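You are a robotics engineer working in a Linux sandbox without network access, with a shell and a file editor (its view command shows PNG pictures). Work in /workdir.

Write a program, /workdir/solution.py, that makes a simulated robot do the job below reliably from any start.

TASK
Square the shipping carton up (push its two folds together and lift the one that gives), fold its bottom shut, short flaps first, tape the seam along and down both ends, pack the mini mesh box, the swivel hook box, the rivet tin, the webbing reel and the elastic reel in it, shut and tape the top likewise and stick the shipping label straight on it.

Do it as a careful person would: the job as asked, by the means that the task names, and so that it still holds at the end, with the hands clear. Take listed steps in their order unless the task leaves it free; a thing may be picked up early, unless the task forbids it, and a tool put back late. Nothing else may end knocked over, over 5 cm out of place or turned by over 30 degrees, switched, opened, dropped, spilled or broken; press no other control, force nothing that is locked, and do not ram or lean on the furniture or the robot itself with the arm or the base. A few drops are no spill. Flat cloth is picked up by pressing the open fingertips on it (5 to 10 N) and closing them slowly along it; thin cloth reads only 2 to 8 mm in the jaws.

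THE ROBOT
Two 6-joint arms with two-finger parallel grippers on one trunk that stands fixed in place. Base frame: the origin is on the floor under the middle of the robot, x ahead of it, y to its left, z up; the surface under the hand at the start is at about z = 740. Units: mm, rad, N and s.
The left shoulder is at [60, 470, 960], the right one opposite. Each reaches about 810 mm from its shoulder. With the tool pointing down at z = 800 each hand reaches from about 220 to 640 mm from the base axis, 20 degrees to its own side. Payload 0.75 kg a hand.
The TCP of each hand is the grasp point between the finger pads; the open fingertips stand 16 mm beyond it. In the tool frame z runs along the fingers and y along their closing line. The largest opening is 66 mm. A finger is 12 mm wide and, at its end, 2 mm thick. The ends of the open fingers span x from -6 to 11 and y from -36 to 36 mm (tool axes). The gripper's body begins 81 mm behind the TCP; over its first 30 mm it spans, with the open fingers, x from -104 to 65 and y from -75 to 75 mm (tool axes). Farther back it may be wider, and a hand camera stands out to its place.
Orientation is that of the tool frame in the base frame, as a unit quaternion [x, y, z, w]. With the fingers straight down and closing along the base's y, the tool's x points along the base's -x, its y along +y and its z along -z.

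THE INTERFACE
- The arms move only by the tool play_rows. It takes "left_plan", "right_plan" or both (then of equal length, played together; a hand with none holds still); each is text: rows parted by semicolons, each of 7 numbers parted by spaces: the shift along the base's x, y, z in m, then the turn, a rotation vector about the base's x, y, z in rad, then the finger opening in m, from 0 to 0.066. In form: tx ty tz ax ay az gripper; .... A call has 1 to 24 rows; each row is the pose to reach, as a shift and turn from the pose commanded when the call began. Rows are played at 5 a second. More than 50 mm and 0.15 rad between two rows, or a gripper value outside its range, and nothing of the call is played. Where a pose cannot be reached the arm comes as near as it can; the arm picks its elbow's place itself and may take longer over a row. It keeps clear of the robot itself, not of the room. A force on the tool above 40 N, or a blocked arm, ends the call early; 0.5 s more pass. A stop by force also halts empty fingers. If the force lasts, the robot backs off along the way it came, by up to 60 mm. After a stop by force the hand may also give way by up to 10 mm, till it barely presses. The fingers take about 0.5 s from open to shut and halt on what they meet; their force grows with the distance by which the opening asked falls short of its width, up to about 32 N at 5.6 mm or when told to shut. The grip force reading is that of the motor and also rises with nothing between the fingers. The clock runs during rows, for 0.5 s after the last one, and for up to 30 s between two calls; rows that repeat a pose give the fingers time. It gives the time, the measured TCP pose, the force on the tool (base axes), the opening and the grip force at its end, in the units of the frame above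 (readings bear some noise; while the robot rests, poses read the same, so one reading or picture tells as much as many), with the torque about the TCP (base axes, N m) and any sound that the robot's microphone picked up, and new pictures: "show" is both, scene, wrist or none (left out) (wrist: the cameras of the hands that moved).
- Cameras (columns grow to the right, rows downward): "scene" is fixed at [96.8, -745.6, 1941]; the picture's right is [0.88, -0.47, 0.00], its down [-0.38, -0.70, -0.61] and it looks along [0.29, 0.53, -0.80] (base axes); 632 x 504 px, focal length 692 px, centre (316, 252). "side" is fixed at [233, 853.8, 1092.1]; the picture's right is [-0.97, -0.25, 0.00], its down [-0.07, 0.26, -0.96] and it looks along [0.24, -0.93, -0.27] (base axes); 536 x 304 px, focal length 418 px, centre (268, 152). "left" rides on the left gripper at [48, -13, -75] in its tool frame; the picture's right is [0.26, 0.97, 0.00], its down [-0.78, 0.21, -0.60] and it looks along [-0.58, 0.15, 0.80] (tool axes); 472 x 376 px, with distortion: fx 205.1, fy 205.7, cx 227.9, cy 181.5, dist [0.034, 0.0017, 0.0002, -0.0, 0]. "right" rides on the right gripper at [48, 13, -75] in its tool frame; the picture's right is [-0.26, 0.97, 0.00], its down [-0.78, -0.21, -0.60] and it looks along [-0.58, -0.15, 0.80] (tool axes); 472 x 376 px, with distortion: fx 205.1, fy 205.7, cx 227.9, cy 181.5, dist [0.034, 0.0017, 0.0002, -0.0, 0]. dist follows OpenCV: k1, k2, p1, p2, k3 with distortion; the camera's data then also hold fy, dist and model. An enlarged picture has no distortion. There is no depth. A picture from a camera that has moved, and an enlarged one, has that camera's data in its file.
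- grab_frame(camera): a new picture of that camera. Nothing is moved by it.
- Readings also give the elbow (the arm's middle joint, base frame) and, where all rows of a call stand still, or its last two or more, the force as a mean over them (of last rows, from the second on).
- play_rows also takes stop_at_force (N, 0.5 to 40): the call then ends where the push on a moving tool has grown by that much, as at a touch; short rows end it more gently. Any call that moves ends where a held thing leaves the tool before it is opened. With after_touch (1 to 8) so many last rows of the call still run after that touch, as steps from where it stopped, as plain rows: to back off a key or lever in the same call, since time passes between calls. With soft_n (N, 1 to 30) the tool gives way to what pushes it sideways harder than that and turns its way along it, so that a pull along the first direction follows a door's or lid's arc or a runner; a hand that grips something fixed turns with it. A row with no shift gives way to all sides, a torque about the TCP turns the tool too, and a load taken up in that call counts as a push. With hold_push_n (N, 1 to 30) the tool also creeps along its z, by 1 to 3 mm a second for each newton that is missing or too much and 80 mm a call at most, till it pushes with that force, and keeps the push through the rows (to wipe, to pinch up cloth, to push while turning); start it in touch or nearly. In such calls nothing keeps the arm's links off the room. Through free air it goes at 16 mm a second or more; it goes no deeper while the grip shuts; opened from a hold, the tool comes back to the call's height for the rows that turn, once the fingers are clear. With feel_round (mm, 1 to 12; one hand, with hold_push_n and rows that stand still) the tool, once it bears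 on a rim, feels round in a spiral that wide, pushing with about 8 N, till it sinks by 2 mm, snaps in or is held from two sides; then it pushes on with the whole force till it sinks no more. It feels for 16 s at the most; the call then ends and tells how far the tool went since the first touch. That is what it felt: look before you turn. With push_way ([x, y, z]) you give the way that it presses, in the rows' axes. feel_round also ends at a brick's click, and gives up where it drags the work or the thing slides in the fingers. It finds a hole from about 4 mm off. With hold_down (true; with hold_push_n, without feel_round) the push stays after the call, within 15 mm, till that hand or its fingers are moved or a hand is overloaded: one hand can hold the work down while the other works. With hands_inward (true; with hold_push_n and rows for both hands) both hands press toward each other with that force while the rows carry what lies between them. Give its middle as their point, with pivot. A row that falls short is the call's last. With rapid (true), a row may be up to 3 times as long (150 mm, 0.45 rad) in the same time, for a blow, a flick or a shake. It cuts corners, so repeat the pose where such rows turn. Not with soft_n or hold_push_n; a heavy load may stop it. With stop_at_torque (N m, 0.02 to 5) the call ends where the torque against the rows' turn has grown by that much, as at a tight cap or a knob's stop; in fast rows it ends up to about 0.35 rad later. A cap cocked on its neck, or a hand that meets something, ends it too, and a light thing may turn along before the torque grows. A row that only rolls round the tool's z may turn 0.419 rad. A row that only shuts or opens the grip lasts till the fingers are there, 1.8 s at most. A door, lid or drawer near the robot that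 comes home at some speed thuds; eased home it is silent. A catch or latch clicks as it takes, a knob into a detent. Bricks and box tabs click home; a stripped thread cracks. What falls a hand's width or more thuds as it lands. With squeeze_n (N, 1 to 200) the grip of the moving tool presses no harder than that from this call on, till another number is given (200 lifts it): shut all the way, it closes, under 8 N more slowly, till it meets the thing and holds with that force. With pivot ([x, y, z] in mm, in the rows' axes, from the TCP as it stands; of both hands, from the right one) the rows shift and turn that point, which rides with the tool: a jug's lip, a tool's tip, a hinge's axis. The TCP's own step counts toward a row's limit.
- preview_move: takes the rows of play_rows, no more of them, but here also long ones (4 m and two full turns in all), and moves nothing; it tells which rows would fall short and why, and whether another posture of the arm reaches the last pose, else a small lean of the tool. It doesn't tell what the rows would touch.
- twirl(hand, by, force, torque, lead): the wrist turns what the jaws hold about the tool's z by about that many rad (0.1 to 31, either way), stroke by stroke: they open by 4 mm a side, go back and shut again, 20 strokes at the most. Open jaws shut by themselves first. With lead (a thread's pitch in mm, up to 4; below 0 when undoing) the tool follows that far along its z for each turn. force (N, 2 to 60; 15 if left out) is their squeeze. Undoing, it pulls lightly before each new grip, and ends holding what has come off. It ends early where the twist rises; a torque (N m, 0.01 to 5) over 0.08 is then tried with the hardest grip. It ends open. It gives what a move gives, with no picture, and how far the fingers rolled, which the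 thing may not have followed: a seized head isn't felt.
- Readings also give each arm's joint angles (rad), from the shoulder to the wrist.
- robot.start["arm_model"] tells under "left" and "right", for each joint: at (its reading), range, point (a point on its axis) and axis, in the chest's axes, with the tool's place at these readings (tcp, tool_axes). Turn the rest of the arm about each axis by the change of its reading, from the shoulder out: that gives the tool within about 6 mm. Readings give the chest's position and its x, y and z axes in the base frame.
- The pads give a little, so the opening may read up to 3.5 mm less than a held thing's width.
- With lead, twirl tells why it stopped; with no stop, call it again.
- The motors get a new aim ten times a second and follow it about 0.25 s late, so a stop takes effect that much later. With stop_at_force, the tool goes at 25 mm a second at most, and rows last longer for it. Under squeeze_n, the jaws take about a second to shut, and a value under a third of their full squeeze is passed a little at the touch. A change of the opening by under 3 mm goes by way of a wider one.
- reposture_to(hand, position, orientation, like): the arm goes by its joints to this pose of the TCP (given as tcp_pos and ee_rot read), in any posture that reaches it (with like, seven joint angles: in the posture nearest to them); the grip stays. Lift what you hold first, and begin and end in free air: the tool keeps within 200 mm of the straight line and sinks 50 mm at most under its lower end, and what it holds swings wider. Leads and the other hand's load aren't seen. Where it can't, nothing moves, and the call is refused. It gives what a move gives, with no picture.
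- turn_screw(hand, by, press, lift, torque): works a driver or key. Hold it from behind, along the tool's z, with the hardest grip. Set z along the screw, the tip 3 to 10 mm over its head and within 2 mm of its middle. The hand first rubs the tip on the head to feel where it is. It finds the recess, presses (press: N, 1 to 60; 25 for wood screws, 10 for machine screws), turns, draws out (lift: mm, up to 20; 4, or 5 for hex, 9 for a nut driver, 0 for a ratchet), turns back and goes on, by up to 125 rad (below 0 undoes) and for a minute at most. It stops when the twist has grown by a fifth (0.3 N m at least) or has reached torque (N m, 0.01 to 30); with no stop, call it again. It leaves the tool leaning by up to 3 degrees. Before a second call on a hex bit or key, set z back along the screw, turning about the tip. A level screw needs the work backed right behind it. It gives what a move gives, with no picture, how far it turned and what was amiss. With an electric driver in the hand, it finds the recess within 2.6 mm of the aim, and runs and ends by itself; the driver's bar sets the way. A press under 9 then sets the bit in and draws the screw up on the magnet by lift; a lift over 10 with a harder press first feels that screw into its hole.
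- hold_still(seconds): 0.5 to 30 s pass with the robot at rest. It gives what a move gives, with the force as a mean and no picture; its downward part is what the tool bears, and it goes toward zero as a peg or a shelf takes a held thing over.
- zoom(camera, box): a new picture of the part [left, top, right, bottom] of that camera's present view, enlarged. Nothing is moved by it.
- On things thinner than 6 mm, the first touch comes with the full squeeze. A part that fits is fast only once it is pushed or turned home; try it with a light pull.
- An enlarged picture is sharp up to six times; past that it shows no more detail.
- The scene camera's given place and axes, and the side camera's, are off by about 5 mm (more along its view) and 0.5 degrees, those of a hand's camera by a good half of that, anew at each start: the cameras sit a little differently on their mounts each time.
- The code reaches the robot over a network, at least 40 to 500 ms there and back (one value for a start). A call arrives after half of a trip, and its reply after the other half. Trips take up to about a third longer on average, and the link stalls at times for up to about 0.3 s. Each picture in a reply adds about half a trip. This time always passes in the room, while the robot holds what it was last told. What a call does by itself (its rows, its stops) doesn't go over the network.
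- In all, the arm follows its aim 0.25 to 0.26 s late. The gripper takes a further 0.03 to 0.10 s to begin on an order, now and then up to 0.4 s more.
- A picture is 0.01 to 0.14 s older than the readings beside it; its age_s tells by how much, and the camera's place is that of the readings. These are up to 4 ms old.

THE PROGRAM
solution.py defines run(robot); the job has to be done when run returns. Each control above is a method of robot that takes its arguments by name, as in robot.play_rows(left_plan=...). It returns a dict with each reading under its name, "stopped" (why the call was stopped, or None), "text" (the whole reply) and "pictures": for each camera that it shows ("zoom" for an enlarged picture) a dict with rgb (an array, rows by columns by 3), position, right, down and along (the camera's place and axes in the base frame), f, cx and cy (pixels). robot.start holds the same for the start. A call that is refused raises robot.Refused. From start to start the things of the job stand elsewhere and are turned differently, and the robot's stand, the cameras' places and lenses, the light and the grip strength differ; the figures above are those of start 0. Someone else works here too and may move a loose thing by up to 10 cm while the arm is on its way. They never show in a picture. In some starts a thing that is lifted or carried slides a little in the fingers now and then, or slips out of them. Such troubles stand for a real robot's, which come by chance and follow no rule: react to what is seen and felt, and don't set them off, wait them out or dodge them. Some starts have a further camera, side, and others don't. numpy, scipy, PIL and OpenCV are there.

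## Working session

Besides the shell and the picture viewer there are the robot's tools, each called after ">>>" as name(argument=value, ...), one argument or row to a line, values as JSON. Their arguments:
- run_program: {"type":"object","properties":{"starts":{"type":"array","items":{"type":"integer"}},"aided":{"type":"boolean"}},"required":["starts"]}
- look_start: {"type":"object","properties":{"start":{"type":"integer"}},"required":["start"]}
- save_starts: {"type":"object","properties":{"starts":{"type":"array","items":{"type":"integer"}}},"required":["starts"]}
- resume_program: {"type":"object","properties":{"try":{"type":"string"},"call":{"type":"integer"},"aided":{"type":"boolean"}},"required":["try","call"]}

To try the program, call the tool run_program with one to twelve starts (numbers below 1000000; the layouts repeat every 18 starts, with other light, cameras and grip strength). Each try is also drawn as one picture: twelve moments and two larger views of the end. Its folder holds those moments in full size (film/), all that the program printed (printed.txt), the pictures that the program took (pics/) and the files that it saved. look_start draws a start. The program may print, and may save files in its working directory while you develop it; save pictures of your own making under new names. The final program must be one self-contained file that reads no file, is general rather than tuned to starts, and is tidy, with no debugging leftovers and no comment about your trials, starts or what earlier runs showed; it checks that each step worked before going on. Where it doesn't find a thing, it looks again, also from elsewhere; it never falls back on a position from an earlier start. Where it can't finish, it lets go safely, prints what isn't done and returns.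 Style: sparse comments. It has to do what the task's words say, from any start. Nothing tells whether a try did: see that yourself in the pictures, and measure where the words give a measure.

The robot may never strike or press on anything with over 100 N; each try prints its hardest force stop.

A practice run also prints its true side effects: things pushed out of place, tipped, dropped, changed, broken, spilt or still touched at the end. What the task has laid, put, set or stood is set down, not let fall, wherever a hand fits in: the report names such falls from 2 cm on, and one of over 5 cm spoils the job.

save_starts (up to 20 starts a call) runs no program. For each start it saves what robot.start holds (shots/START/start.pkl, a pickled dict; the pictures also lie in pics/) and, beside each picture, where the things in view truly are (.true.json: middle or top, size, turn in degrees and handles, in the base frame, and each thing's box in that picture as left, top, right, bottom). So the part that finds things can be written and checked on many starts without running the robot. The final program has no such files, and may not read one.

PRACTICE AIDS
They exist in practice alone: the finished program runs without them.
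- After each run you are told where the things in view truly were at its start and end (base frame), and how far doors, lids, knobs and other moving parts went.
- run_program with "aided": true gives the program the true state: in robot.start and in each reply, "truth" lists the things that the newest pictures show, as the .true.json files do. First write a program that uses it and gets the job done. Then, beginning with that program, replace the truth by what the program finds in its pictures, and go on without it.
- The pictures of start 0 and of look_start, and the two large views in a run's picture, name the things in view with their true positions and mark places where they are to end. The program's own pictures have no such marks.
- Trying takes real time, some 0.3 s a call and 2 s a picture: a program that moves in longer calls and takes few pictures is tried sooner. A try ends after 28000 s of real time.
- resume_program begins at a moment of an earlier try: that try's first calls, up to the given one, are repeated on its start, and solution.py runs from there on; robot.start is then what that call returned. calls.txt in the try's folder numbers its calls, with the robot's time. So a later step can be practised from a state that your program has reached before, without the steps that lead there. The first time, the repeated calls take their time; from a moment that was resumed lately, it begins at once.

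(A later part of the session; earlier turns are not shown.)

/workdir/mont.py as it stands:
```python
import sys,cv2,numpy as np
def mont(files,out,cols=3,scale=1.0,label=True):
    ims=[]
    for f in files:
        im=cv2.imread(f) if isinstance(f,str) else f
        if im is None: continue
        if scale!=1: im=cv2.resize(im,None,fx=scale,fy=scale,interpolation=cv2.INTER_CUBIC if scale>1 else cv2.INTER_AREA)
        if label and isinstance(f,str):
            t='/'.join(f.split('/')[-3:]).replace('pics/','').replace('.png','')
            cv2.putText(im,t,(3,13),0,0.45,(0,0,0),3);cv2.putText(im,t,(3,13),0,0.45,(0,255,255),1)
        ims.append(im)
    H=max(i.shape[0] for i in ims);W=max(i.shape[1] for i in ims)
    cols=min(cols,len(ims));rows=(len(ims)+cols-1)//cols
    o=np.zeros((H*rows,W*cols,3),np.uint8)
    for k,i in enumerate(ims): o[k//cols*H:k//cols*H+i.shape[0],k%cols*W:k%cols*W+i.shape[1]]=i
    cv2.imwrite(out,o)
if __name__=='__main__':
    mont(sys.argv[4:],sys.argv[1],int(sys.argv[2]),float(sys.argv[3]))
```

>>> look_start(
  start=9,
)

```text
clock: 0.0
left_tcp_pos: [407.4, 347.2, 1058.8]
left_ee_rot: [0.0, 1.0, 0.004, -0.007]
left_wrist_force: [-0.3, 0.0, 0.5]
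left_moment: [-0.01, -0.04, 0.01]
left_grip_width: 65.8
left_grasp_force: 0.0
left_joint angles: [0.34, 0.04, 0.0, 1.527, -0.002, 1.59, 0.339]
left_elbow: [129.5, 444.5, 1256.5]
right_tcp_pos: [344.6, -71.5, 1000.3]
right_ee_rot: [-0.003, 1.0, -0.007, -0.004]
right_wrist_force: [-1.2, -0.6, 0.0]
right_moment: [-0.03, -0.04, -0.02]
right_grip_width: 66.3
right_grasp_force: 0.1
right_joint angles: [0.951, 0.487, 0.0, 1.075, 0.0, 1.597, 0.944]
right_elbow: [171.5, -313.0, 1200.8]
chest position: [0.0, 0.0, 960.1]
chest axes: [[1.0, 0.0, 0.0], [0.0, 1.0, 0.0], [0.0, 0.0, 1.0]]
pictures: runs/002_start9/pics/000_scene.png, runs/002_start9/pics/000_right.png, runs/002_start9/pics/000_left.png, runs/002_start9/pics/000_side.png
```

```bash
cd /workdir; cat > solution.py <<'E'
import numpy as np
def run(robot):
    print([a for a in dir(robot) if not a.startswith('__')])
    print(robot.start.get('truth'))
    for box in ([415,90,615,340],[440,100,540,200],[500,160,610,270],[415,170,525,280],[440,230,540,330],[330,400,510,504],[440,340,560,450],[320,390,460,470]):
        r=robot.zoom(camera='scene',box=box)
        print(r['text'], {k:(v if k!='rgb' else v.shape) for k,v in r['pictures']['zoom'].items()})
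E
```

```text
(no output)
```

>>> run_program(
  starts=[0],
  aided=true,
)

```text
start 0: the program ran to its end; ended at 3 s after 8 calls; force stops 0; side effects: none; picture: runs/003_start0/film.png
truly, at the start (base frame, mm): shipping carton middle [445.0, -60.0, 742.0], turned -84.0 degrees; mini mesh box middle [599.0, 242.0, 762.0], turned -106.0 degrees; shipping carton inside top [400.0, -65.0, 828.0], turned -84.0 degrees; swivel hook box middle [529.0, 308.0, 757.0], turned -106.0 degrees; rivet tin middle [502.0, 210.0, 756.0], turned -106.0 degrees; webbing reel middle [447.0, 337.0, 759.0], turned -106.0 degrees; elastic reel middle [420.0, 240.0, 765.0], turned -106.0 degrees; shipping label middle [636.0, -415.0, 815.0], turned -95.0 degrees; shipping carton left bottom flap middle [351.0, -35.0, 749.0], turned to 0.0 degrees (shut 90.0, open 0.0); shipping carton front bottom flap middle [351.0, -70.0, 742.0], turned to 0.0 degrees (shut 90.0, open 0.0); shipping carton left wall middle [441.0, -25.0, 749.0], turned to 2.0 degrees (shut 90.0, open 0.0); picking tray middle [512.0, 266.0, 746.0], turned -106.0 degrees; shipping carton back bottom flap middle [370.0, -239.0, 752.0], turned to 0.0 degrees (shut 90.0, open 0.0); shipping carton back wall middle [463.0, -229.0, 752.0], turned to 178.0 degrees (shut 90.0, open 0.0); shipping carton left top flap middle [530.0, -15.0, 749.0], turned to 0.0 degrees (shut 90.0, open 0.0); shipping carton right bottom flap middle [378.0, -274.0, 745.0], turned to -0.0 degrees (shut 90.0, open 0.0)
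truly, at the end (base frame, mm): shipping carton middle [445.0, -60.0, 742.0], turned -84.0 degrees; mini mesh box middle [599.0, 242.0, 762.0], turned -106.0 degrees; shipping carton inside top [400.0, -65.0, 828.0], turned -84.0 degrees; swivel hook box middle [529.0, 308.0, 757.0], turned -106.0 degrees; rivet tin middle [502.0, 210.0, 756.0], turned -106.0 degrees; webbing reel middle [447.0, 337.0, 759.0], turned -106.0 degrees; elastic reel middle [420.0, 240.0, 765.0], turned -106.0 degrees; shipping label middle [636.0, -415.0, 815.0], turned -95.0 degrees; shipping carton left bottom flap middle [351.0, -35.0, 749.0], turned to 0.0 degrees (shut 90.0, open 0.0); shipping carton front bottom flap middle [351.0, -70.0, 742.0], turned to 0.0 degrees (shut 90.0, open 0.0); shipping carton left wall middle [441.0, -25.0, 749.0], turned to 2.0 degrees (shut 90.0, open 0.0); picking tray middle [512.0, 266.0, 746.0], turned -106.0 degrees; shipping carton back bottom flap middle [370.0, -239.0, 752.0], turned to 0.0 degrees (shut 90.0, open 0.0); shipping carton back wall middle [463.0, -229.0, 752.0], turned to 178.0 degrees (shut 90.0, open 0.0); shipping carton left top flap middle [530.0, -15.0, 749.0], turned to 0.0 degrees (shut 90.0, open 0.0); shipping carton right bottom flap middle [378.0, -274.0, 745.0], turned to -0.0 degrees (shut 90.0, open 0.0)
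truly, parts that move: shipping carton left bottom flap turns from 90 (shut) to 0 (open) degrees: 0 at the start, 0 to 0 on the way, 0 at the end; shipping carton front bottom flap turns from 90 (shut) to 0 (open) degrees: 0 at the start, 0 to 0 on the way, 0 at the end; shipping carton left wall turns from 90 (shut) to 0 (open) degrees: 2 at the start, 2 to 2 on the way, 2 at the end; shipping carton back bottom flap turns from 90 (shut) to 0 (open) degrees: 0 at the start, 0 to 0 on the way, 0 at the end; shipping carton back wall turns from 90 (shut) to 0 (open) degrees: 178 at the start, 178 to 178 on the way, 178 at the end; shipping carton left top flap turns from 90 (shut) to 0 (open) degrees: 0 at the start, 0 to 0 on the way, 0 at the end; shipping carton right bottom flap turns from 90 (shut) to 0 (open) degrees: -0 at the start, -0 to -0 on the way, -0 at the end
-0.11, 0.99, -0.03], 'pivot': [421.0, -269.0, 745.0], 'now': -0.0, 'shut_open': [90.0, 0.0]}]
2.02 times; it has an f, cx and cy of its own {'position': array([  96.8, -745.6, 1941. ]), 'right': array([ 0.881, -0.473,  0.   ]), 'down': array([-0.3761, -0.7005, -0.6065]), 'along': array([ 0.2869,  0.5344, -0.7951]), 'f': 1395.8, 'cx': -5.1, 'cy': 326.6, 'age_s': 0.115, 'rgb': (504, 632, 3)}
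5.04 times; it has an f, cx and cy of its own {'position': array([  96.8, -745.6, 1941. ]), 'right': array([ 0.881, -0.473,  0.   ]), 'down': array([-0.3761, -0.7005, -0.6065]), 'along': array([ 0.2869,  0.5344, -0.7951]), 'f': 3489.5, 'cx': -561.0, 'cy': 766.1, 'age_s': 0.105, 'rgb': (504, 632, 3)}
4.58 times; it has an f, cx and cy of its own {'position': array([  96.8, -745.6, 1941. ]), 'right': array([ 0.881, -0.473,  0.   ]), 'down': array([-0.3761, -0.7005, -0.6065]), 'along': array([ 0.2869,  0.5344, -0.7951]), 'f': 3172.3, 'cx': -779.1, 'cy': 421.5, 'age_s': 0.117, 'rgb': (504, 632, 3)}
4.58 times; it has an f, cx and cy of its own {'position': array([  96.8, -745.6, 1941. ]), 'right': array([ 0.881, -0.473,  0.   ]), 'down': array([-0.3761, -0.7005, -0.6065]), 'along': array([ 0.2869,  0.5344, -0.7951]), 'f': 3172.3, 'cx': -389.6, 'cy': 375.7, 'age_s': 0.126, 'rgb': (504, 632, 3)}
5.04 times; it has an f, cx and cy of its own {'position': array([  96.8, -745.6, 1941. ]), 'right': array([ 0.881, -0.473,  0.   ]), 'down': array([-0.3761, -0.7005, -0.6065]), 'along': array([ 0.2869,  0.5344, -0.7951]), 'f': 3489.5, 'cx': -561.0, 'cy': 110.9, 'age_s': 0.112, 'rgb': (504, 632, 3)}
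3.51 times; it has an f, cx and cy of its own {'position': array([  96.8, -745.6, 1941. ]), 'right': array([ 0.881, -0.473,  0.   ]), 'down': array([-0.3761, -0.7005, -0.6065]), 'along': array([ 0.2869,  0.5344, -0.7951]), 'f': 2431.0, 'cx': -49.2, 'cy': -380.8, 'age_s': 0.111, 'rgb': (504, 632, 3)}
4.58 times; it has an f, cx and cy of its own {'position': array([  96.8, -745.6, 1941. ]), 'right': array([ 0.881, -0.473,  0.   ]), 'down': array([-0.3761, -0.7005, -0.6065]), 'along': array([ 0.2869,  0.5344, -0.7951]), 'f': 3172.3, 'cx': -527.1, 'cy': -403.2, 'age_s': 0.12, 'rgb': (504, 632, 3)}
4.51 times; it has an f, cx and cy of its own {'position': array([  96.8, -745.6, 1941. ]), 'right': array([ 0.881, -0.473,  0.   ]), 'down': array([-0.3761, -0.7005, -0.6065]), 'along': array([ 0.2869,  0.5344, -0.7951]), 'f': 3125.5, 'cx': -18.1, 'cy': -551.5, 'age_s': 0.116, 'rgb': (504, 632, 3)}
```

```bash
cd /workdir; ls -R runs/003_start0; head -c 700 runs/003_start0/printed.txt; cat runs/003_start0/calls.txt;  python3 mont.py v/a.png 3 1 runs/003_start0/pics/*zoom*.png
```

```text
runs/003_start0:
calls.txt
film
film.png
pics
printed.txt
solution.py

runs/003_start0/film:
00_0s.png
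01_0s.png
02_0s.png
03_0s.png
04_0s.png
05_0s.png
06_3s.png
07_3s.png
08_3s.png
09_3s.png
10_3s.png
11_3s.png

runs/003_start0/pics:
000_left.json
000_left.png
000_right.json
000_right.png
000_scene.json
000_scene.png
000_side.json
000_side.png
001_zoom.json
001_zoom.png
002_zoom.json
002_zoom.png
003_zoom.json
003_zoom.png
004_zoom.json
004_zoom.png
005_zoom.json
005_zoom.png
006_zoom.json
006_zoom.png
007_zoom.json
007_zoom.png
008_zoom.json
008_zoom.png
['Refused', '_answer', '_n', 'start']
[{'name': 'shipping carton', 'centre': [445.0, -60.0, 742.0], 'size': [240.0, 101.0, 4.0], 'yaw': -84.0, 'tilt': 0, 'foot_top_z': [740.0, 743.0]}, {'name': 'mini mesh box', 'centre': [599.0, 242.0, 762.0], 'size': [150.0, 52.0, 36.0], 'yaw': -106.0, 'tilt': 0, 'foot_top_z': [744.0, 780.0]}, {'name': 'shipping carton inside', 'top': [400.0, -65.0, 828.0], 'size': [228.0, 158.0], 'yaw': -84.0}, {'name': 'swivel hook box', 'centre': [529.0, 308.0, 757.0], 'size': [75.0, 48.0, 26.0], 'yaw': -106.0, 'tilt': 0, 'foot_top_z': [744.0, 770.0]}, {'name': 'rivet tin', 'centre': [502.0, 210.0, 756.0], 'size': [52.0, 52.0, 24.0], 'yaw': -106.0, 'tilt': 0, 'foot_top_z1 0.2 s zoom
2 0.6 s zoom
3 0.9 s zoom
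4 1.4 s zoom
5 1.8 s zoom
6 2.2 s zoom
7 2.6 s zoom
8 3.0 s zoom
```

View /workdir/v/a.png

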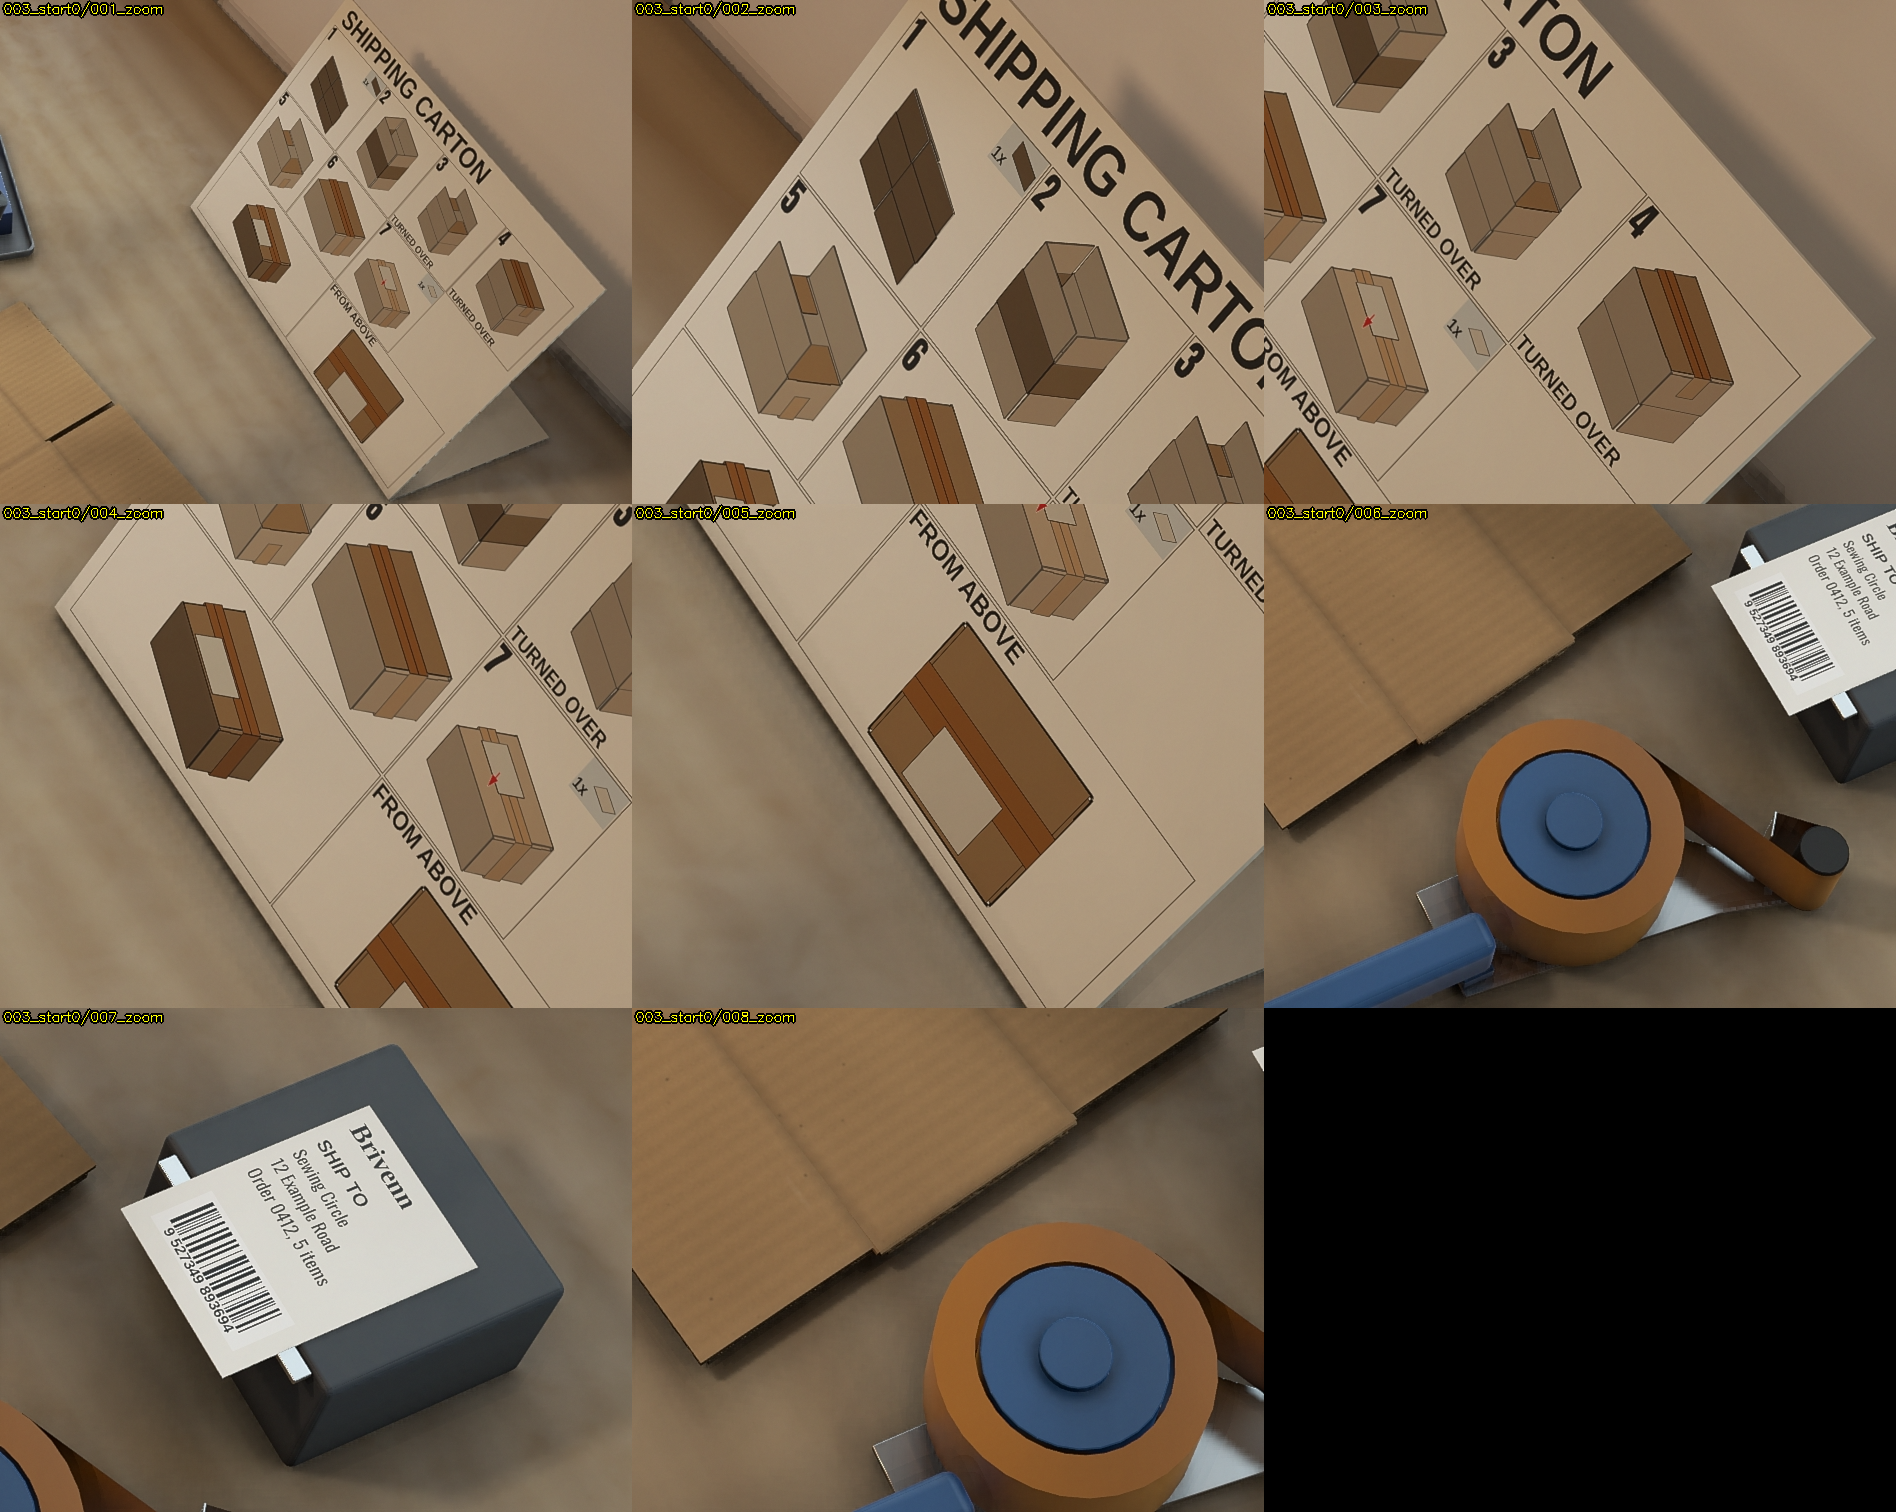

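View /workdir/runs/003_start0/film.png

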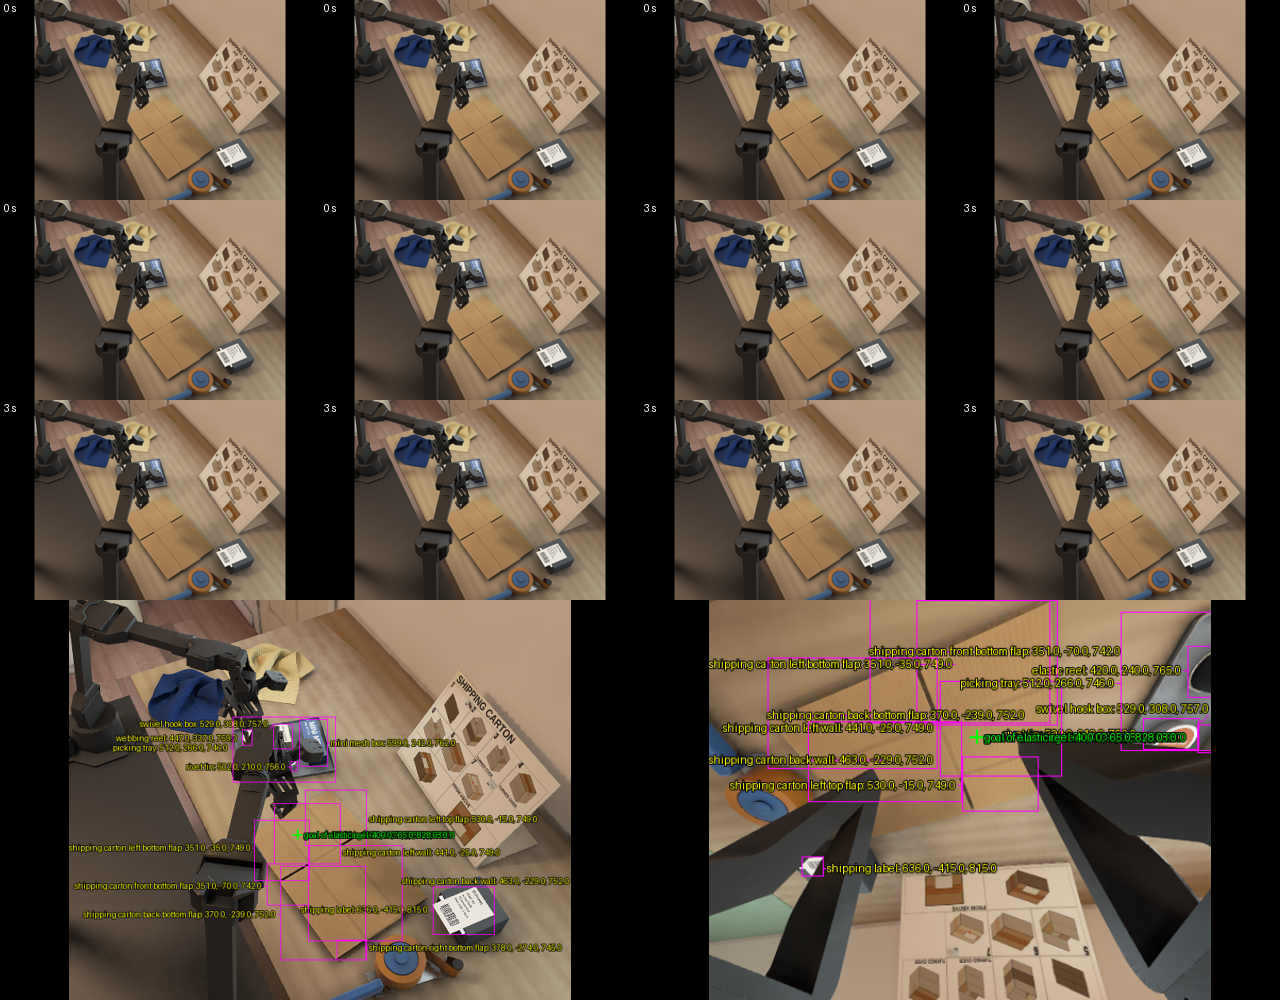

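```bash
cd /workdir
cat > base.py <<'E'
import numpy as np, cv2
from scipy.spatial.transform import Rotation as Rot

def unit(v):
    v = np.asarray(v, float)
    return v / np.linalg.norm(v)
def rot(v):
    return Rot.from_rotvec(v).as_matrix()
def rotvec(R):
    return Rot.from_matrix(R).as_rotvec()
def Rz(a): return rot([0, 0, a])
def pose(p, R):
    T = np.eye(4); T[:3, :3] = R; T[:3, 3] = p
    return T
def frame(z, y):
    z = unit(z); x = unit(np.cross(y, z))
    return np.column_stack([x, np.cross(z, x), z])
def blend(A, B, t):
    return pose(A[:3, 3] + t * (B[:3, 3] - A[:3, 3]), rot(t * rotvec(B[:3, :3] @ A[:3, :3].T)) @ A[:3, :3])

class Kin:
    def __init__(self, m, chest):
        idx = [0, 1, 3, 4, 5, 6]
        self.at = np.array(m['at'])[idx]
        self.lim = np.array(m['range'])[idx]
        self.pt = np.array(m['point'])[idx] + chest
        self.ax = np.array([unit(m['axis'][i]) for i in idx])
        u, _, vt = np.linalg.svd(np.array(m['tool_axes']).T)
        self.T0 = pose(np.array(m['tcp']) + chest, u @ vt)
    def chain(self, q):
        T = np.eye(4); pts = []; axs = []
        for i in range(6):
            pts.append(T[:3, :3] @ self.pt[i] + T[:3, 3]); axs.append(T[:3, :3] @ self.ax[i])
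            R = rot(self.ax[i] * (q[i] - self.at[i]))
            T = T @ pose(self.pt[i] - R @ self.pt[i], R)
        return T @ self.T0, np.array(pts), np.array(axs)
    def fk(self, q):
        return self.chain(q)[0]
    def jac(self, q):
        T, pts, axs = self.chain(q)
        return T, np.vstack([np.cross(axs, T[:3, 3] - pts).T, axs.T])
    def ik(self, T, q):
        q = np.array(q, float)
        w = np.array([1, 1, 1, 200, 200, 200.])
        for _ in range(60):
            C, J = self.jac(q)
            e = np.r_[T[:3, 3] - C[:3, 3], rotvec(T[:3, :3] @ C[:3, :3].T)] * w
            if np.linalg.norm(e) < 0.05: break
            J = J * w[:, None]
            d = np.linalg.solve(J.T @ J + 25 * np.eye(6), J.T @ e)
            q = np.clip(q + d * min(1, 0.4 / np.abs(d).max()), self.lim[:, 0], self.lim[:, 1])
        return q, np.linalg.norm(e)

class Bot:
    def __init__(self, robot):
        self.r = robot
        self.last = robot.start
        self.cmd = {h: self.tcp(h) for h in ('left', 'right')}
        self.grip = {h: min(66., self.last[h + '_grip_width']) for h in ('left', 'right')}
    def tcp(self, h):
        return pose(self.last[h + '_tcp_pos'], Rot.from_quat(self.last[h + '_ee_rot']).as_matrix())
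    def q(self, h):
        return np.array(self.last[h + '_joint angles'])[[0, 1, 3, 4, 5, 6]]
    def play(self, rows, **kw):
        n = max(len(v) for v in rows.values())
        for h in rows: rows[h] = rows[h] + [rows[h][-1]] * (n - len(rows[h]))
        show = kw.pop('show', None)
        for s in range(0, n, 24):
            args = {}
            for h, v in rows.items():
                C = self.cmd[h]
                args[h + '_plan'] = ';'.join(' '.join('%.5f' % x for x in np.r_[(T[:3, 3] - C[:3, 3]) / 1000, rotvec(T[:3, :3] @ C[:3, :3].T), g / 1000]) for T, g in v[s:s + 24])
            if show and s + 24 >= n: args['show'] = show
            self.last = self.r.play_rows(**args, **kw)
            for h, v in rows.items():
                self.cmd[h], self.grip[h] = v[s:s + 24][-1]
            if self.last['stopped']:
                print('STOP', self.last['text'])
                for h in rows: self.cmd[h] = self.tcp(h)
                return False
        return True
    def move(self, left=None, right=None, gl=None, gr=None, step=40., turn=0.13, hold=0, **kw):
        tg = {h: (T if isinstance(T, list) else [self.cmd[h] if T is None else T], self.grip[h] if g is None else g) for h, T, g in (('left', left, gl), ('right', right, gr)) if T is not None or g is not None}
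        m = max(len(v[0]) for v in tg.values())
        rows = {h: [] for h in tg}; prev = {h: self.cmd[h] for h in tg}
        for k in range(m):
            nxt = {h: v[0][min(k, len(v[0]) - 1)] for h, v in tg.items()}
            n = max(1, *(int(np.ceil(max(np.linalg.norm(nxt[h][:3, 3] - prev[h][:3, 3]) / step, np.linalg.norm(rotvec(nxt[h][:3, :3] @ prev[h][:3, :3].T)) / turn))) for h in tg))
            for h in tg: rows[h] += [(blend(prev[h], nxt[h], (i + 1) / n), tg[h][1]) for i in range(n)]
            prev = nxt
        for h in tg: rows[h] += [rows[h][-1]] * hold
        return self.play(rows, **kw)

def look_pose(h, eye, target, up):
    """Tool pose that puts the hand camera at eye, looking at target."""
    s = 1 if h == 'left' else -1
    along = unit([-0.58, 0.155 * s, 0.80]); right = unit([0.26 * s, 0.97, 0]); right = unit(right - along * (right @ along))
    C = np.column_stack([right, np.cross(along, right), along])
    a = unit(np.subtract(target, eye)); r = unit(np.cross(a, up))
    R = np.column_stack([r, np.cross(a, r), a]) @ C.T
    return pose(np.array(eye) - R @ np.array([48, -13 * s, -75.]), R)
E
cat > solution.py <<'E'
import sys,os
sys.path.insert(0,'/workdir')
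from base import *
import time,pickle
def run(robot):
    print(os.getcwd(), os.listdir('.'))
    b=Bot(robot)
    D=frame([0,0,-1],[0,1,0])
    log=[]
    def show(h):
        T=b.tcp(h);C=b.cmd[h]
        print(h,'err',np.round(T[:3,3]-C[:3,3],1),np.round(np.degrees(rotvec(T[:3,:3]@C[:3,:3].T)),1),b.last[h+'_wrist_force'],b.q(h),b.last['clock'],time.time()%1000)
    b.move(left=pose([300,500,1050],D),right=pose([400,-300,950],D),show='both');show('left');show('right')
    print(b.last['text'])
    print(robot.preview_move(right_plan='0.5 0 0 0 0 0 0.066')['text'])
    for p,R in (([450,-320,860],D),([500,-300,830],D),([520,-250,850],Rz(-1.2)@D),([480,-380,850],Rz(1.2)@D),([330,-330,850],D)):
        b.move(right=pose(p,R),show='wrist');show('right')
    print([t for t in b.last['truth'] if 'gun' in t['name']])
E
```

```text
(no output)
```

>>> run_program(
  starts=[12],
  aided=true,
)

```text
start 12: the program ran to its end; ended at 14 s after 7 calls; force stops 0; side effects: none; picture: runs/004_start12/film.png
truly, at the start (base frame, mm): shipping carton middle [395.0, 143.0, 742.0], turned -76.0 degrees; mini mesh box middle [673.0, 500.0, 762.0], turned 6.0 degrees; shipping carton inside top [352.0, 132.0, 828.0], turned -76.0 degrees; swivel hook box middle [637.0, 411.0, 757.0], turned 6.0 degrees; rivet tin middle [739.0, 421.0, 756.0], turned 6.0 degrees; webbing reel middle [641.0, 324.0, 759.0], turned 6.0 degrees; elastic reel middle [740.0, 334.0, 765.0], turned 6.0 degrees; shipping label middle [640.0, -303.0, 815.0], turned -93.0 degrees; shipping carton back bottom flap middle [346.0, -45.0, 752.0], turned to 0.0 degrees (shut 90.0, open 0.0); shipping carton back wall middle [437.0, -22.0, 752.0], turned to 178.0 degrees (shut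 90.0, open 0.0); shipping carton front bottom flap middle [304.0, 120.0, 742.0], turned to 0.0 degrees (shut 90.0, open 0.0); shipping carton back top flap middle [528.0, 1.0, 752.0], turned to 0.0 degrees (shut 90.0, open 0.0); shipping carton left bottom flap middle [299.0, 155.0, 749.0], turned to 0.0 degrees (shut 90.0, open 0.0); shipping carton left wall middle [386.0, 177.0, 749.0], turned to 2.0 degrees (shut 90.0, open 0.0); shipping carton front top flap middle [486.0, 166.0, 742.0], turned to 0.0 degrees (shut 90.0, open 0.0); blue tape gun middle [410.0, -294.0, 769.0], turned 0.0 degrees
truly, at the end (base frame, mm): shipping carton middle [395.0, 143.0, 742.0], turned -76.0 degrees; mini mesh box middle [673.0, 500.0, 762.0], turned 6.0 degrees; shipping carton inside top [352.0, 132.0, 828.0], turned -76.0 degrees; swivel hook box middle [637.0, 411.0, 757.0], turned 6.0 degrees; rivet tin middle [739.0, 421.0, 756.0], turned 6.0 degrees; webbing reel middle [641.0, 324.0, 759.0], turned 6.0 degrees; elastic reel middle [740.0, 334.0, 765.0], turned 6.0 degrees; shipping label middle [640.0, -303.0, 815.0], turned -93.0 degrees; blue tape gun middle [410.0, -294.0, 769.0], turned 0.0 degrees; shipping carton right bottom flap middle [358.0, -78.0, 745.0], turned to -0.0 degrees (shut 90.0, open 0.0); shipping carton back bottom flap middle [346.0, -45.0, 752.0], turned to 0.0 degrees (shut 90.0, open 0.0); shipping carton back wall middle [437.0, -22.0, 752.0], turned to 178.0 degrees (shut 90.0, open 0.0); label feeder middle [666.0, -304.0, 777.0], turned -93.0 degrees; shipping carton right top flap middle [532.0, -34.0, 745.0], turned to -0.0 degrees (shut 90.0, open 0.0); navy mesh sample middle [309.0, 755.0, 757.0]; shipping carton back top flap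 middle [528.0, 1.0, 752.0], turned to 0.0 degrees (shut 90.0, open 0.0)
truly, parts that move: shipping carton back bottom flap turns from 90 (shut) to 0 (open) degrees: 0 at the start, 0 to 0 on the way, 0 at the end; shipping carton back wall turns from 90 (shut) to 0 (open) degrees: 178 at the start, 178 to 178 on the way, 178 at the end; shipping carton front bottom flap turns from 90 (shut) to 0 (open) degrees: 0 at the start, 0 to 0 on the way, 0 at the end; shipping carton back top flap turns from 90 (shut) to 0 (open) degrees: 0 at the start, 0 to 0 on the way, 0 at the end; shipping carton left bottom flap turns from 90 (shut) to 0 (open) degrees: 0 at the start, 0 to 0 on the way, 0 at the end; shipping carton left wall turns from 90 (shut) to 0 (open) degrees: 2 at the start, 2 to 2 on the way, 2 at the end; shipping carton front top flap turns from 90 (shut) to 0 (open) degrees: 0 at the start, 0 to 0 on the way, 0 at the end; shipping carton right bottom flap turns from 90 (shut) to 0 (open) degrees: -0 at the start, -0 to -0 on the way, -0 at the end
/workdir/runs/004_start12 ['.link', 'solution.py', 'printed.txt', 'pics']
left err [ 1.5 -1.3  0.8] [-0.3  0.6 -0.1] [5.6, 0.9, 2.4] [-0.122 -0.375  1.981  0.005  1.548 -0.126] 2.2 747.9618537425995
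right err [-1.7 -2.7 -0.6] [ 0.3  0.8 -0.1] [6.0, 3.0, 0.2] [0.452 0.126 1.787 0.014 1.239 0.449] 2.2 747.9624073505402
clock: 2.2
left_tcp_pos: [301.5, 498.7, 1050.8]
left_ee_rot: [0.001, 1.0, -0.003, -0.005]
left_wrist_force: [5.6, 0.9, 2.4]
left_moment: [-0.04, 0.13, 0.0]
left_grip_width: 65.9
left_grasp_force: 0.0
left_joint angles: [-0.122, -0.375, 0.0, 1.981, 0.005, 1.548, -0.126]
left_elbow: [7.7, 464.4, 1262.0]
right_tcp_pos: [398.3, -302.7, 949.4]
right_ee_rot: [0.001, 1.0, 0.003, -0.007]
right_wrist_force: [6.0, 3.0, 0.2]
right_moment: [-0.07, 0.06, -0.01]
right_grip_width: 65.9
right_grasp_force: 0.0
right_joint angles: [0.452, 0.126, 0.0, 1.787, 0.014, 1.239, 0.449]
right_elbow: [144.1, -429.5, 1250.5]
left joints allow a turn about the tool's z of: [2.793, -3.142]
right joints allow a turn about the tool's z of: [2.618, -3.491]
chest position: [-0.2, 0.0, 959.9]
chest axes: [[1.0, 0.0, 0.0], [0.0, 1.0, 0.0], [0.0, 0.0, 1.0]]
right hand would fall short: row 1 (row 1: the arm is stretched; short by 290.0 mm and 0.0 rad; no clear posture reaches the last pose from here)
right err [-5.6 -2.6  5.5] [ 0.6  0.5 -0. ] [-5.1, -2.0, 0.8] [0.36  0.344 1.78  0.016 1.023 0.351] 3.4 750.6204323768616
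right err [-5.7 -4.   3.7] [0.7 0.2 0.1] [-6.2, -2.0, 0.2] [0.36  0.545 1.559 0.016 1.038 0.349] 4.4 752.676652431488
right err [-3.3 -2.6  3.6] [-0.7 -0.4  0.1] [-7.6, -4.2, 0.3] [ 0.45   0.641  1.311 -0.016  1.189  1.655] 7.0 756.7418763637543
right err [-3.1 -0.6 -1.6] [ 0.8  2.6 -0.2] [7.3, 1.3, -2.6] [ 0.201  0.436  1.695  0.026  1.056 -1.011] 11.4 763.0370972156525
right err [-1.5 -2.4  4.2] [0.7 0.3 0. ] [4.6, 2.5, -2.8] [0.464 0.066 2.241 0.021 0.836 0.45 ] 14.0 767.1768426895142
[{'name': 'blue tape gun', 'centre': [410.0, -294.0, 769.0], 'size': [307.0, 125.0, 58.0], 'yaw': 0.0, 'tilt': 0, 'foot_top_z': [740.0, 798.0], 'handles': [[317.0, -311.0, 769.0]]}]
```

```bash
cd /workdir; python3 mont.py v/a.png 3 1.3 runs/004_start12/pics/00[1-9]_right.png
```

```text
(no output)
```

View /workdir/v/a.png

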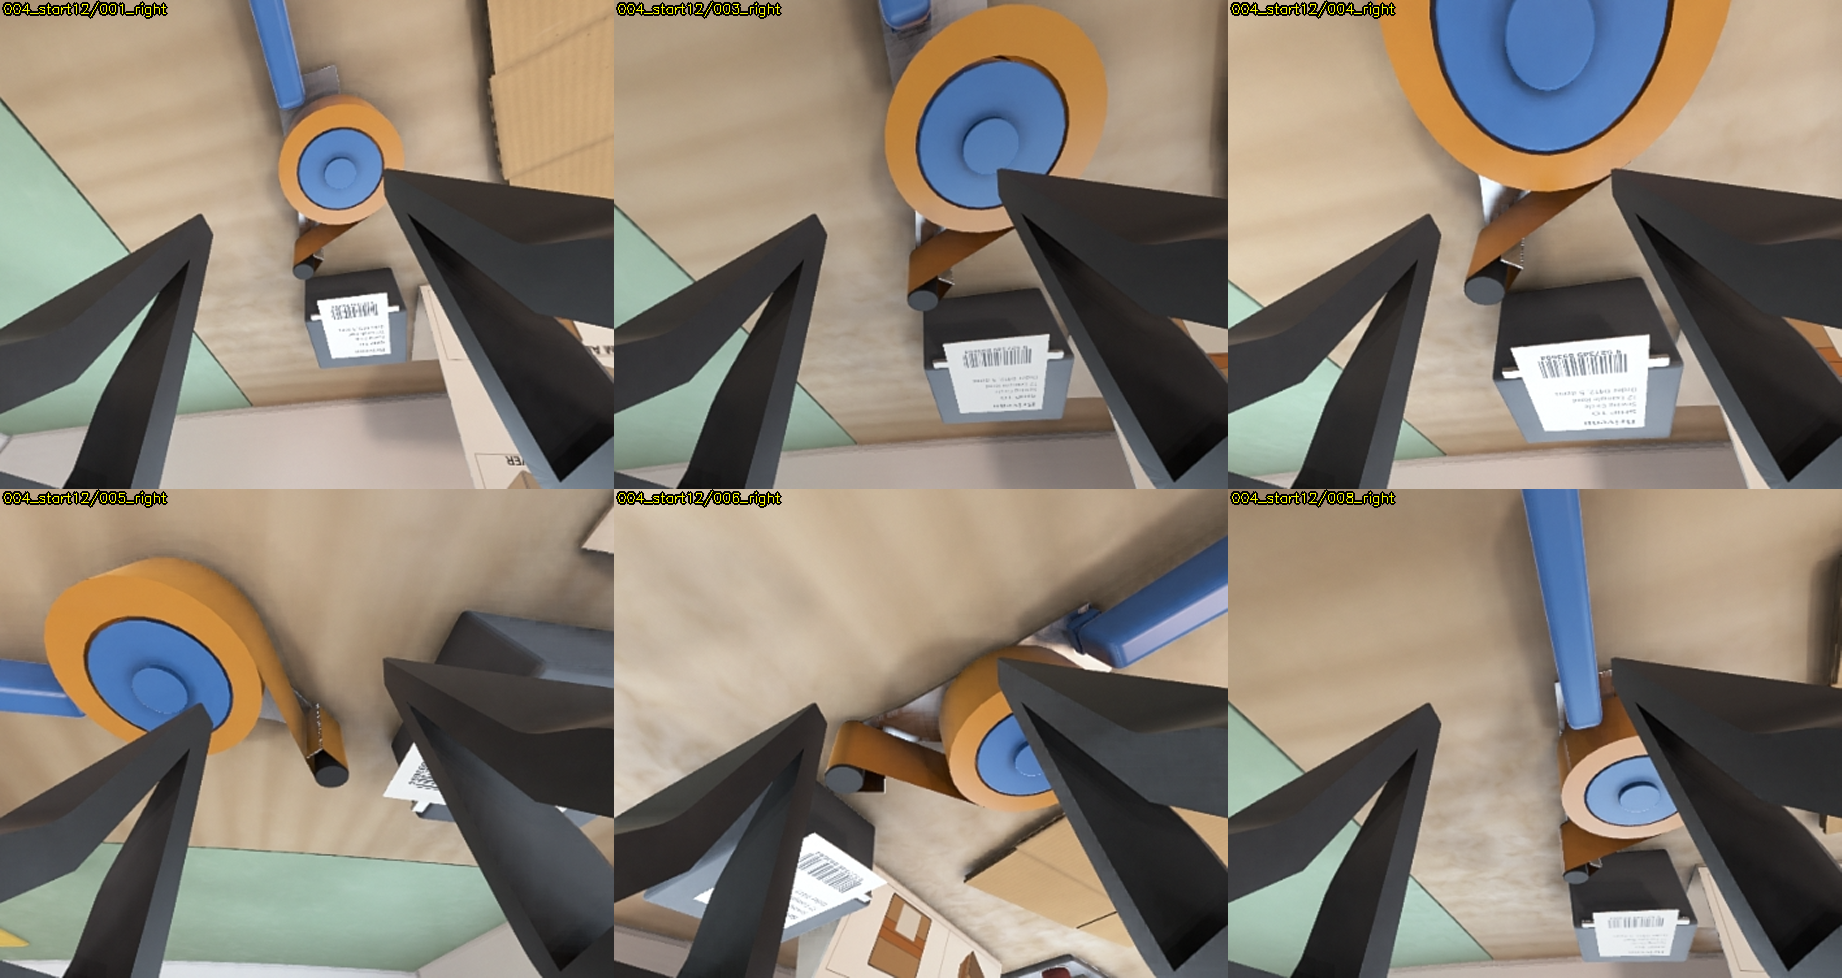

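```bash
cd /workdir; cat > solution.py <<'E'
import sys,os
sys.path.insert(0,'/workdir')
from base import *
import time,pickle
def run(robot):
    b=Bot(robot)
    D=frame([0,0,-1],[0,1,0])
    def show(h):
        T=b.tcp(h);C=b.cmd[h]
        print(h,'err',np.round(T[:3,3]-C[:3,3],1),np.round(np.degrees(rotvec(T[:3,:3]@C[:3,:3].T)),1),b.q(h),b.last['clock'])
    def zoom(h,p,r):
        c=robot.grab_frame(camera=h)['pictures'][h]
        d=np.array(p)-c['position'];u=c['cx']+c['f']*(d@c['right'])/(d@c['along']);v=c['cy']+c['f']*(d@c['down'])/(d@c['along'])
        k=c['f']*r/(d@c['along'])
        robot.zoom(camera=h,box=[int(u-k*1.25),int(v-k),int(u+k*1.25),int(v+k)])
    b.move(left=pose([300,500,1050],D),right=pose([400,-300,950],D))
    b.move(right=pose([500,-330,900],D));show('right')
    zoom('right',[545,-325,790],50)
    b.move(right=pose([590,-325,900],frame([0.1,0,-1],[0,1,0])));show('right')
    zoom('right',[545,-325,790],45)
    b.move(right=pose([520,-200,830],Rz(-1.3)@D));show('right')
    zoom('right',[545,-325,775],50)
    b.move(right=pose([480,-300,1000],D))
    b.move(right=pose([470,-300,1000],D));show('right')
    zoom('right',[410,-300,775],150)
    b.move(right=pose([420,-190,900],Rz(1.5)@D));show('right')
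    b.move(right=pose([440,-170,790],Rz(1.5)@frame([0.4,0,-1],[0,1,0])));show('right')
    zoom('right',[460,-135,745],60)
    b.move(left=pose([380,330,900],Rz(-1.5)@D));
    b.move(left=pose([380,290,790],Rz(-1.5)@frame([0.4,0,-1],[0,1,0])));show('left')
    zoom('left',[366,259,745],60)
    robot.grab_frame(camera='scene');robot.grab_frame(camera='side')
    for t in b.last['truth']: print(t)
E
```

```text
(no output)
```

>>> run_program(
  starts=[12],
  aided=true,
)

```text
start 12: the program crashed; ended at 5 s after 7 calls; force stops 0; side effects: none; picture: runs/005_start12/film.png
truly, at the start (base frame, mm): shipping carton middle [395.0, 143.0, 742.0], turned -76.0 degrees; mini mesh box middle [673.0, 500.0, 762.0], turned 6.0 degrees; shipping carton inside top [352.0, 132.0, 828.0], turned -76.0 degrees; swivel hook box middle [637.0, 411.0, 757.0], turned 6.0 degrees; rivet tin middle [739.0, 421.0, 756.0], turned 6.0 degrees; webbing reel middle [641.0, 324.0, 759.0], turned 6.0 degrees; elastic reel middle [740.0, 334.0, 765.0], turned 6.0 degrees; shipping label middle [640.0, -303.0, 815.0], turned -93.0 degrees; shipping carton back bottom flap middle [346.0, -45.0, 752.0], turned to 0.0 degrees (shut 90.0, open 0.0); shipping carton back wall middle [437.0, -22.0, 752.0], turned to 178.0 degrees (shut 90.0, open 0.0); shipping carton front bottom flap middle [304.0, 120.0, 742.0], turned to 0.0 degrees (shut 90.0, open 0.0); shipping carton back top flap middle [528.0, 1.0, 752.0], turned to 0.0 degrees (shut 90.0, open 0.0); shipping carton left bottom flap middle [299.0, 155.0, 749.0], turned to 0.0 degrees (shut 90.0, open 0.0); shipping carton left wall middle [386.0, 177.0, 749.0], turned to 2.0 degrees (shut 90.0, open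 0.0); shipping carton front top flap middle [486.0, 166.0, 742.0], turned to 0.0 degrees (shut 90.0, open 0.0); blue tape gun middle [410.0, -294.0, 769.0], turned 0.0 degrees
truly, at the end (base frame, mm): shipping carton middle [395.0, 143.0, 742.0], turned -76.0 degrees; mini mesh box middle [673.0, 500.0, 762.0], turned 6.0 degrees; shipping carton inside top [352.0, 132.0, 828.0], turned -76.0 degrees; swivel hook box middle [637.0, 411.0, 757.0], turned 6.0 degrees; rivet tin middle [739.0, 421.0, 756.0], turned 6.0 degrees; webbing reel middle [641.0, 324.0, 759.0], turned 6.0 degrees; elastic reel middle [740.0, 334.0, 765.0], turned 6.0 degrees; shipping label middle [640.0, -303.0, 815.0], turned -93.0 degrees; label feeder middle [666.0, -304.0, 777.0], turned -93.0 degrees; blue tape gun middle [410.0, -294.0, 769.0], turned 0.0 degrees; shipping carton back top flap middle [528.0, 1.0, 752.0], turned to 0.0 degrees (shut 90.0, open 0.0); shipping carton back wall middle [437.0, -22.0, 752.0], turned to 178.0 degrees (shut 90.0, open 0.0); leaflet middle [776.0, -7.0, 873.0], turned -95.0 degrees; navy mesh sample middle [309.0, 755.0, 757.0]; shipping carton back bottom flap middle [346.0, -45.0, 752.0], turned to 0.0 degrees (shut 90.0, open 0.0); shipping carton left wall middle [386.0, 177.0, 749.0], turned to 2.0 degrees (shut 90.0, open 0.0)
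truly, parts that move: shipping carton back bottom flap turns from 90 (shut) to 0 (open) degrees: 0 at the start, 0 to 0 on the way, 0 at the end; shipping carton back wall turns from 90 (shut) to 0 (open) degrees: 178 at the start, 178 to 178 on the way, 178 at the end; shipping carton front bottom flap turns from 90 (shut) to 0 (open) degrees: 0 at the start, 0 to 0 on the way, 0 at the end; shipping carton back top flap turns from 90 (shut) to 0 (open) degrees: 0 at the start, 0 to 0 on the way, 0 at the end; shipping carton left bottom flap turns from 90 (shut) to 0 (open) degrees: 0 at the start, 0 to 0 on the way, 0 at the end; shipping carton left wall turns from 90 (shut) to 0 (open) degrees: 2 at the start, 2 to 2 on the way, 2 at the end; shipping carton front top flap turns from 90 (shut) to 0 (open) degrees: 0 at the start, 0 to 0 on the way, 0 at the end; shipping carton right wall turns from 90 (shut) to 0 (open) degrees: 2 at the start, 2 to 2 on the way, 2 at the end
right err [-4.9 -2.8  3.3] [ 0.8  0.6 -0.1] [0.298 0.421 1.511 0.017 1.215 0.293] 3.3
right err [-4.3 -1.5  1.3] [0.9 0.6 0. ] [ 0.269  0.668  1.098 -0.009  1.285  0.269] 4.6
Traceback (most recent call last):
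  File "solution.py", line 20, in run
    zoom('right',[545,-325,790],45)
    ~~~~^^^^^^^^^^^^^^^^^^^^^^^^^^^
  File "solution.py", line 15, in zoom
    robot.zoom(camera=h,box=[int(u-k*1.25),int(v-k),int(u+k*1.25),int(v+k)])
    ~~~~~~~~~~^^^^^^^^^^^^^^^^^^^^^^^^^^^^^^^^^^^^^^^^^^^^^^^^^^^^^^^^^^^^^^
Refused: -32 is not a number from 0 to 376
```

```bash
cd /workdir; sed -i 's/box=\[int(u-k\*1.25),int(v-k),int(u+k\*1.25),int(v+k)\]/box=[int(x) for x in np.clip([u-k*1.25,v-k,u+k*1.25,v+k],0,[472,376,472,376])]/' solution.py
```

```text
(no output)
```

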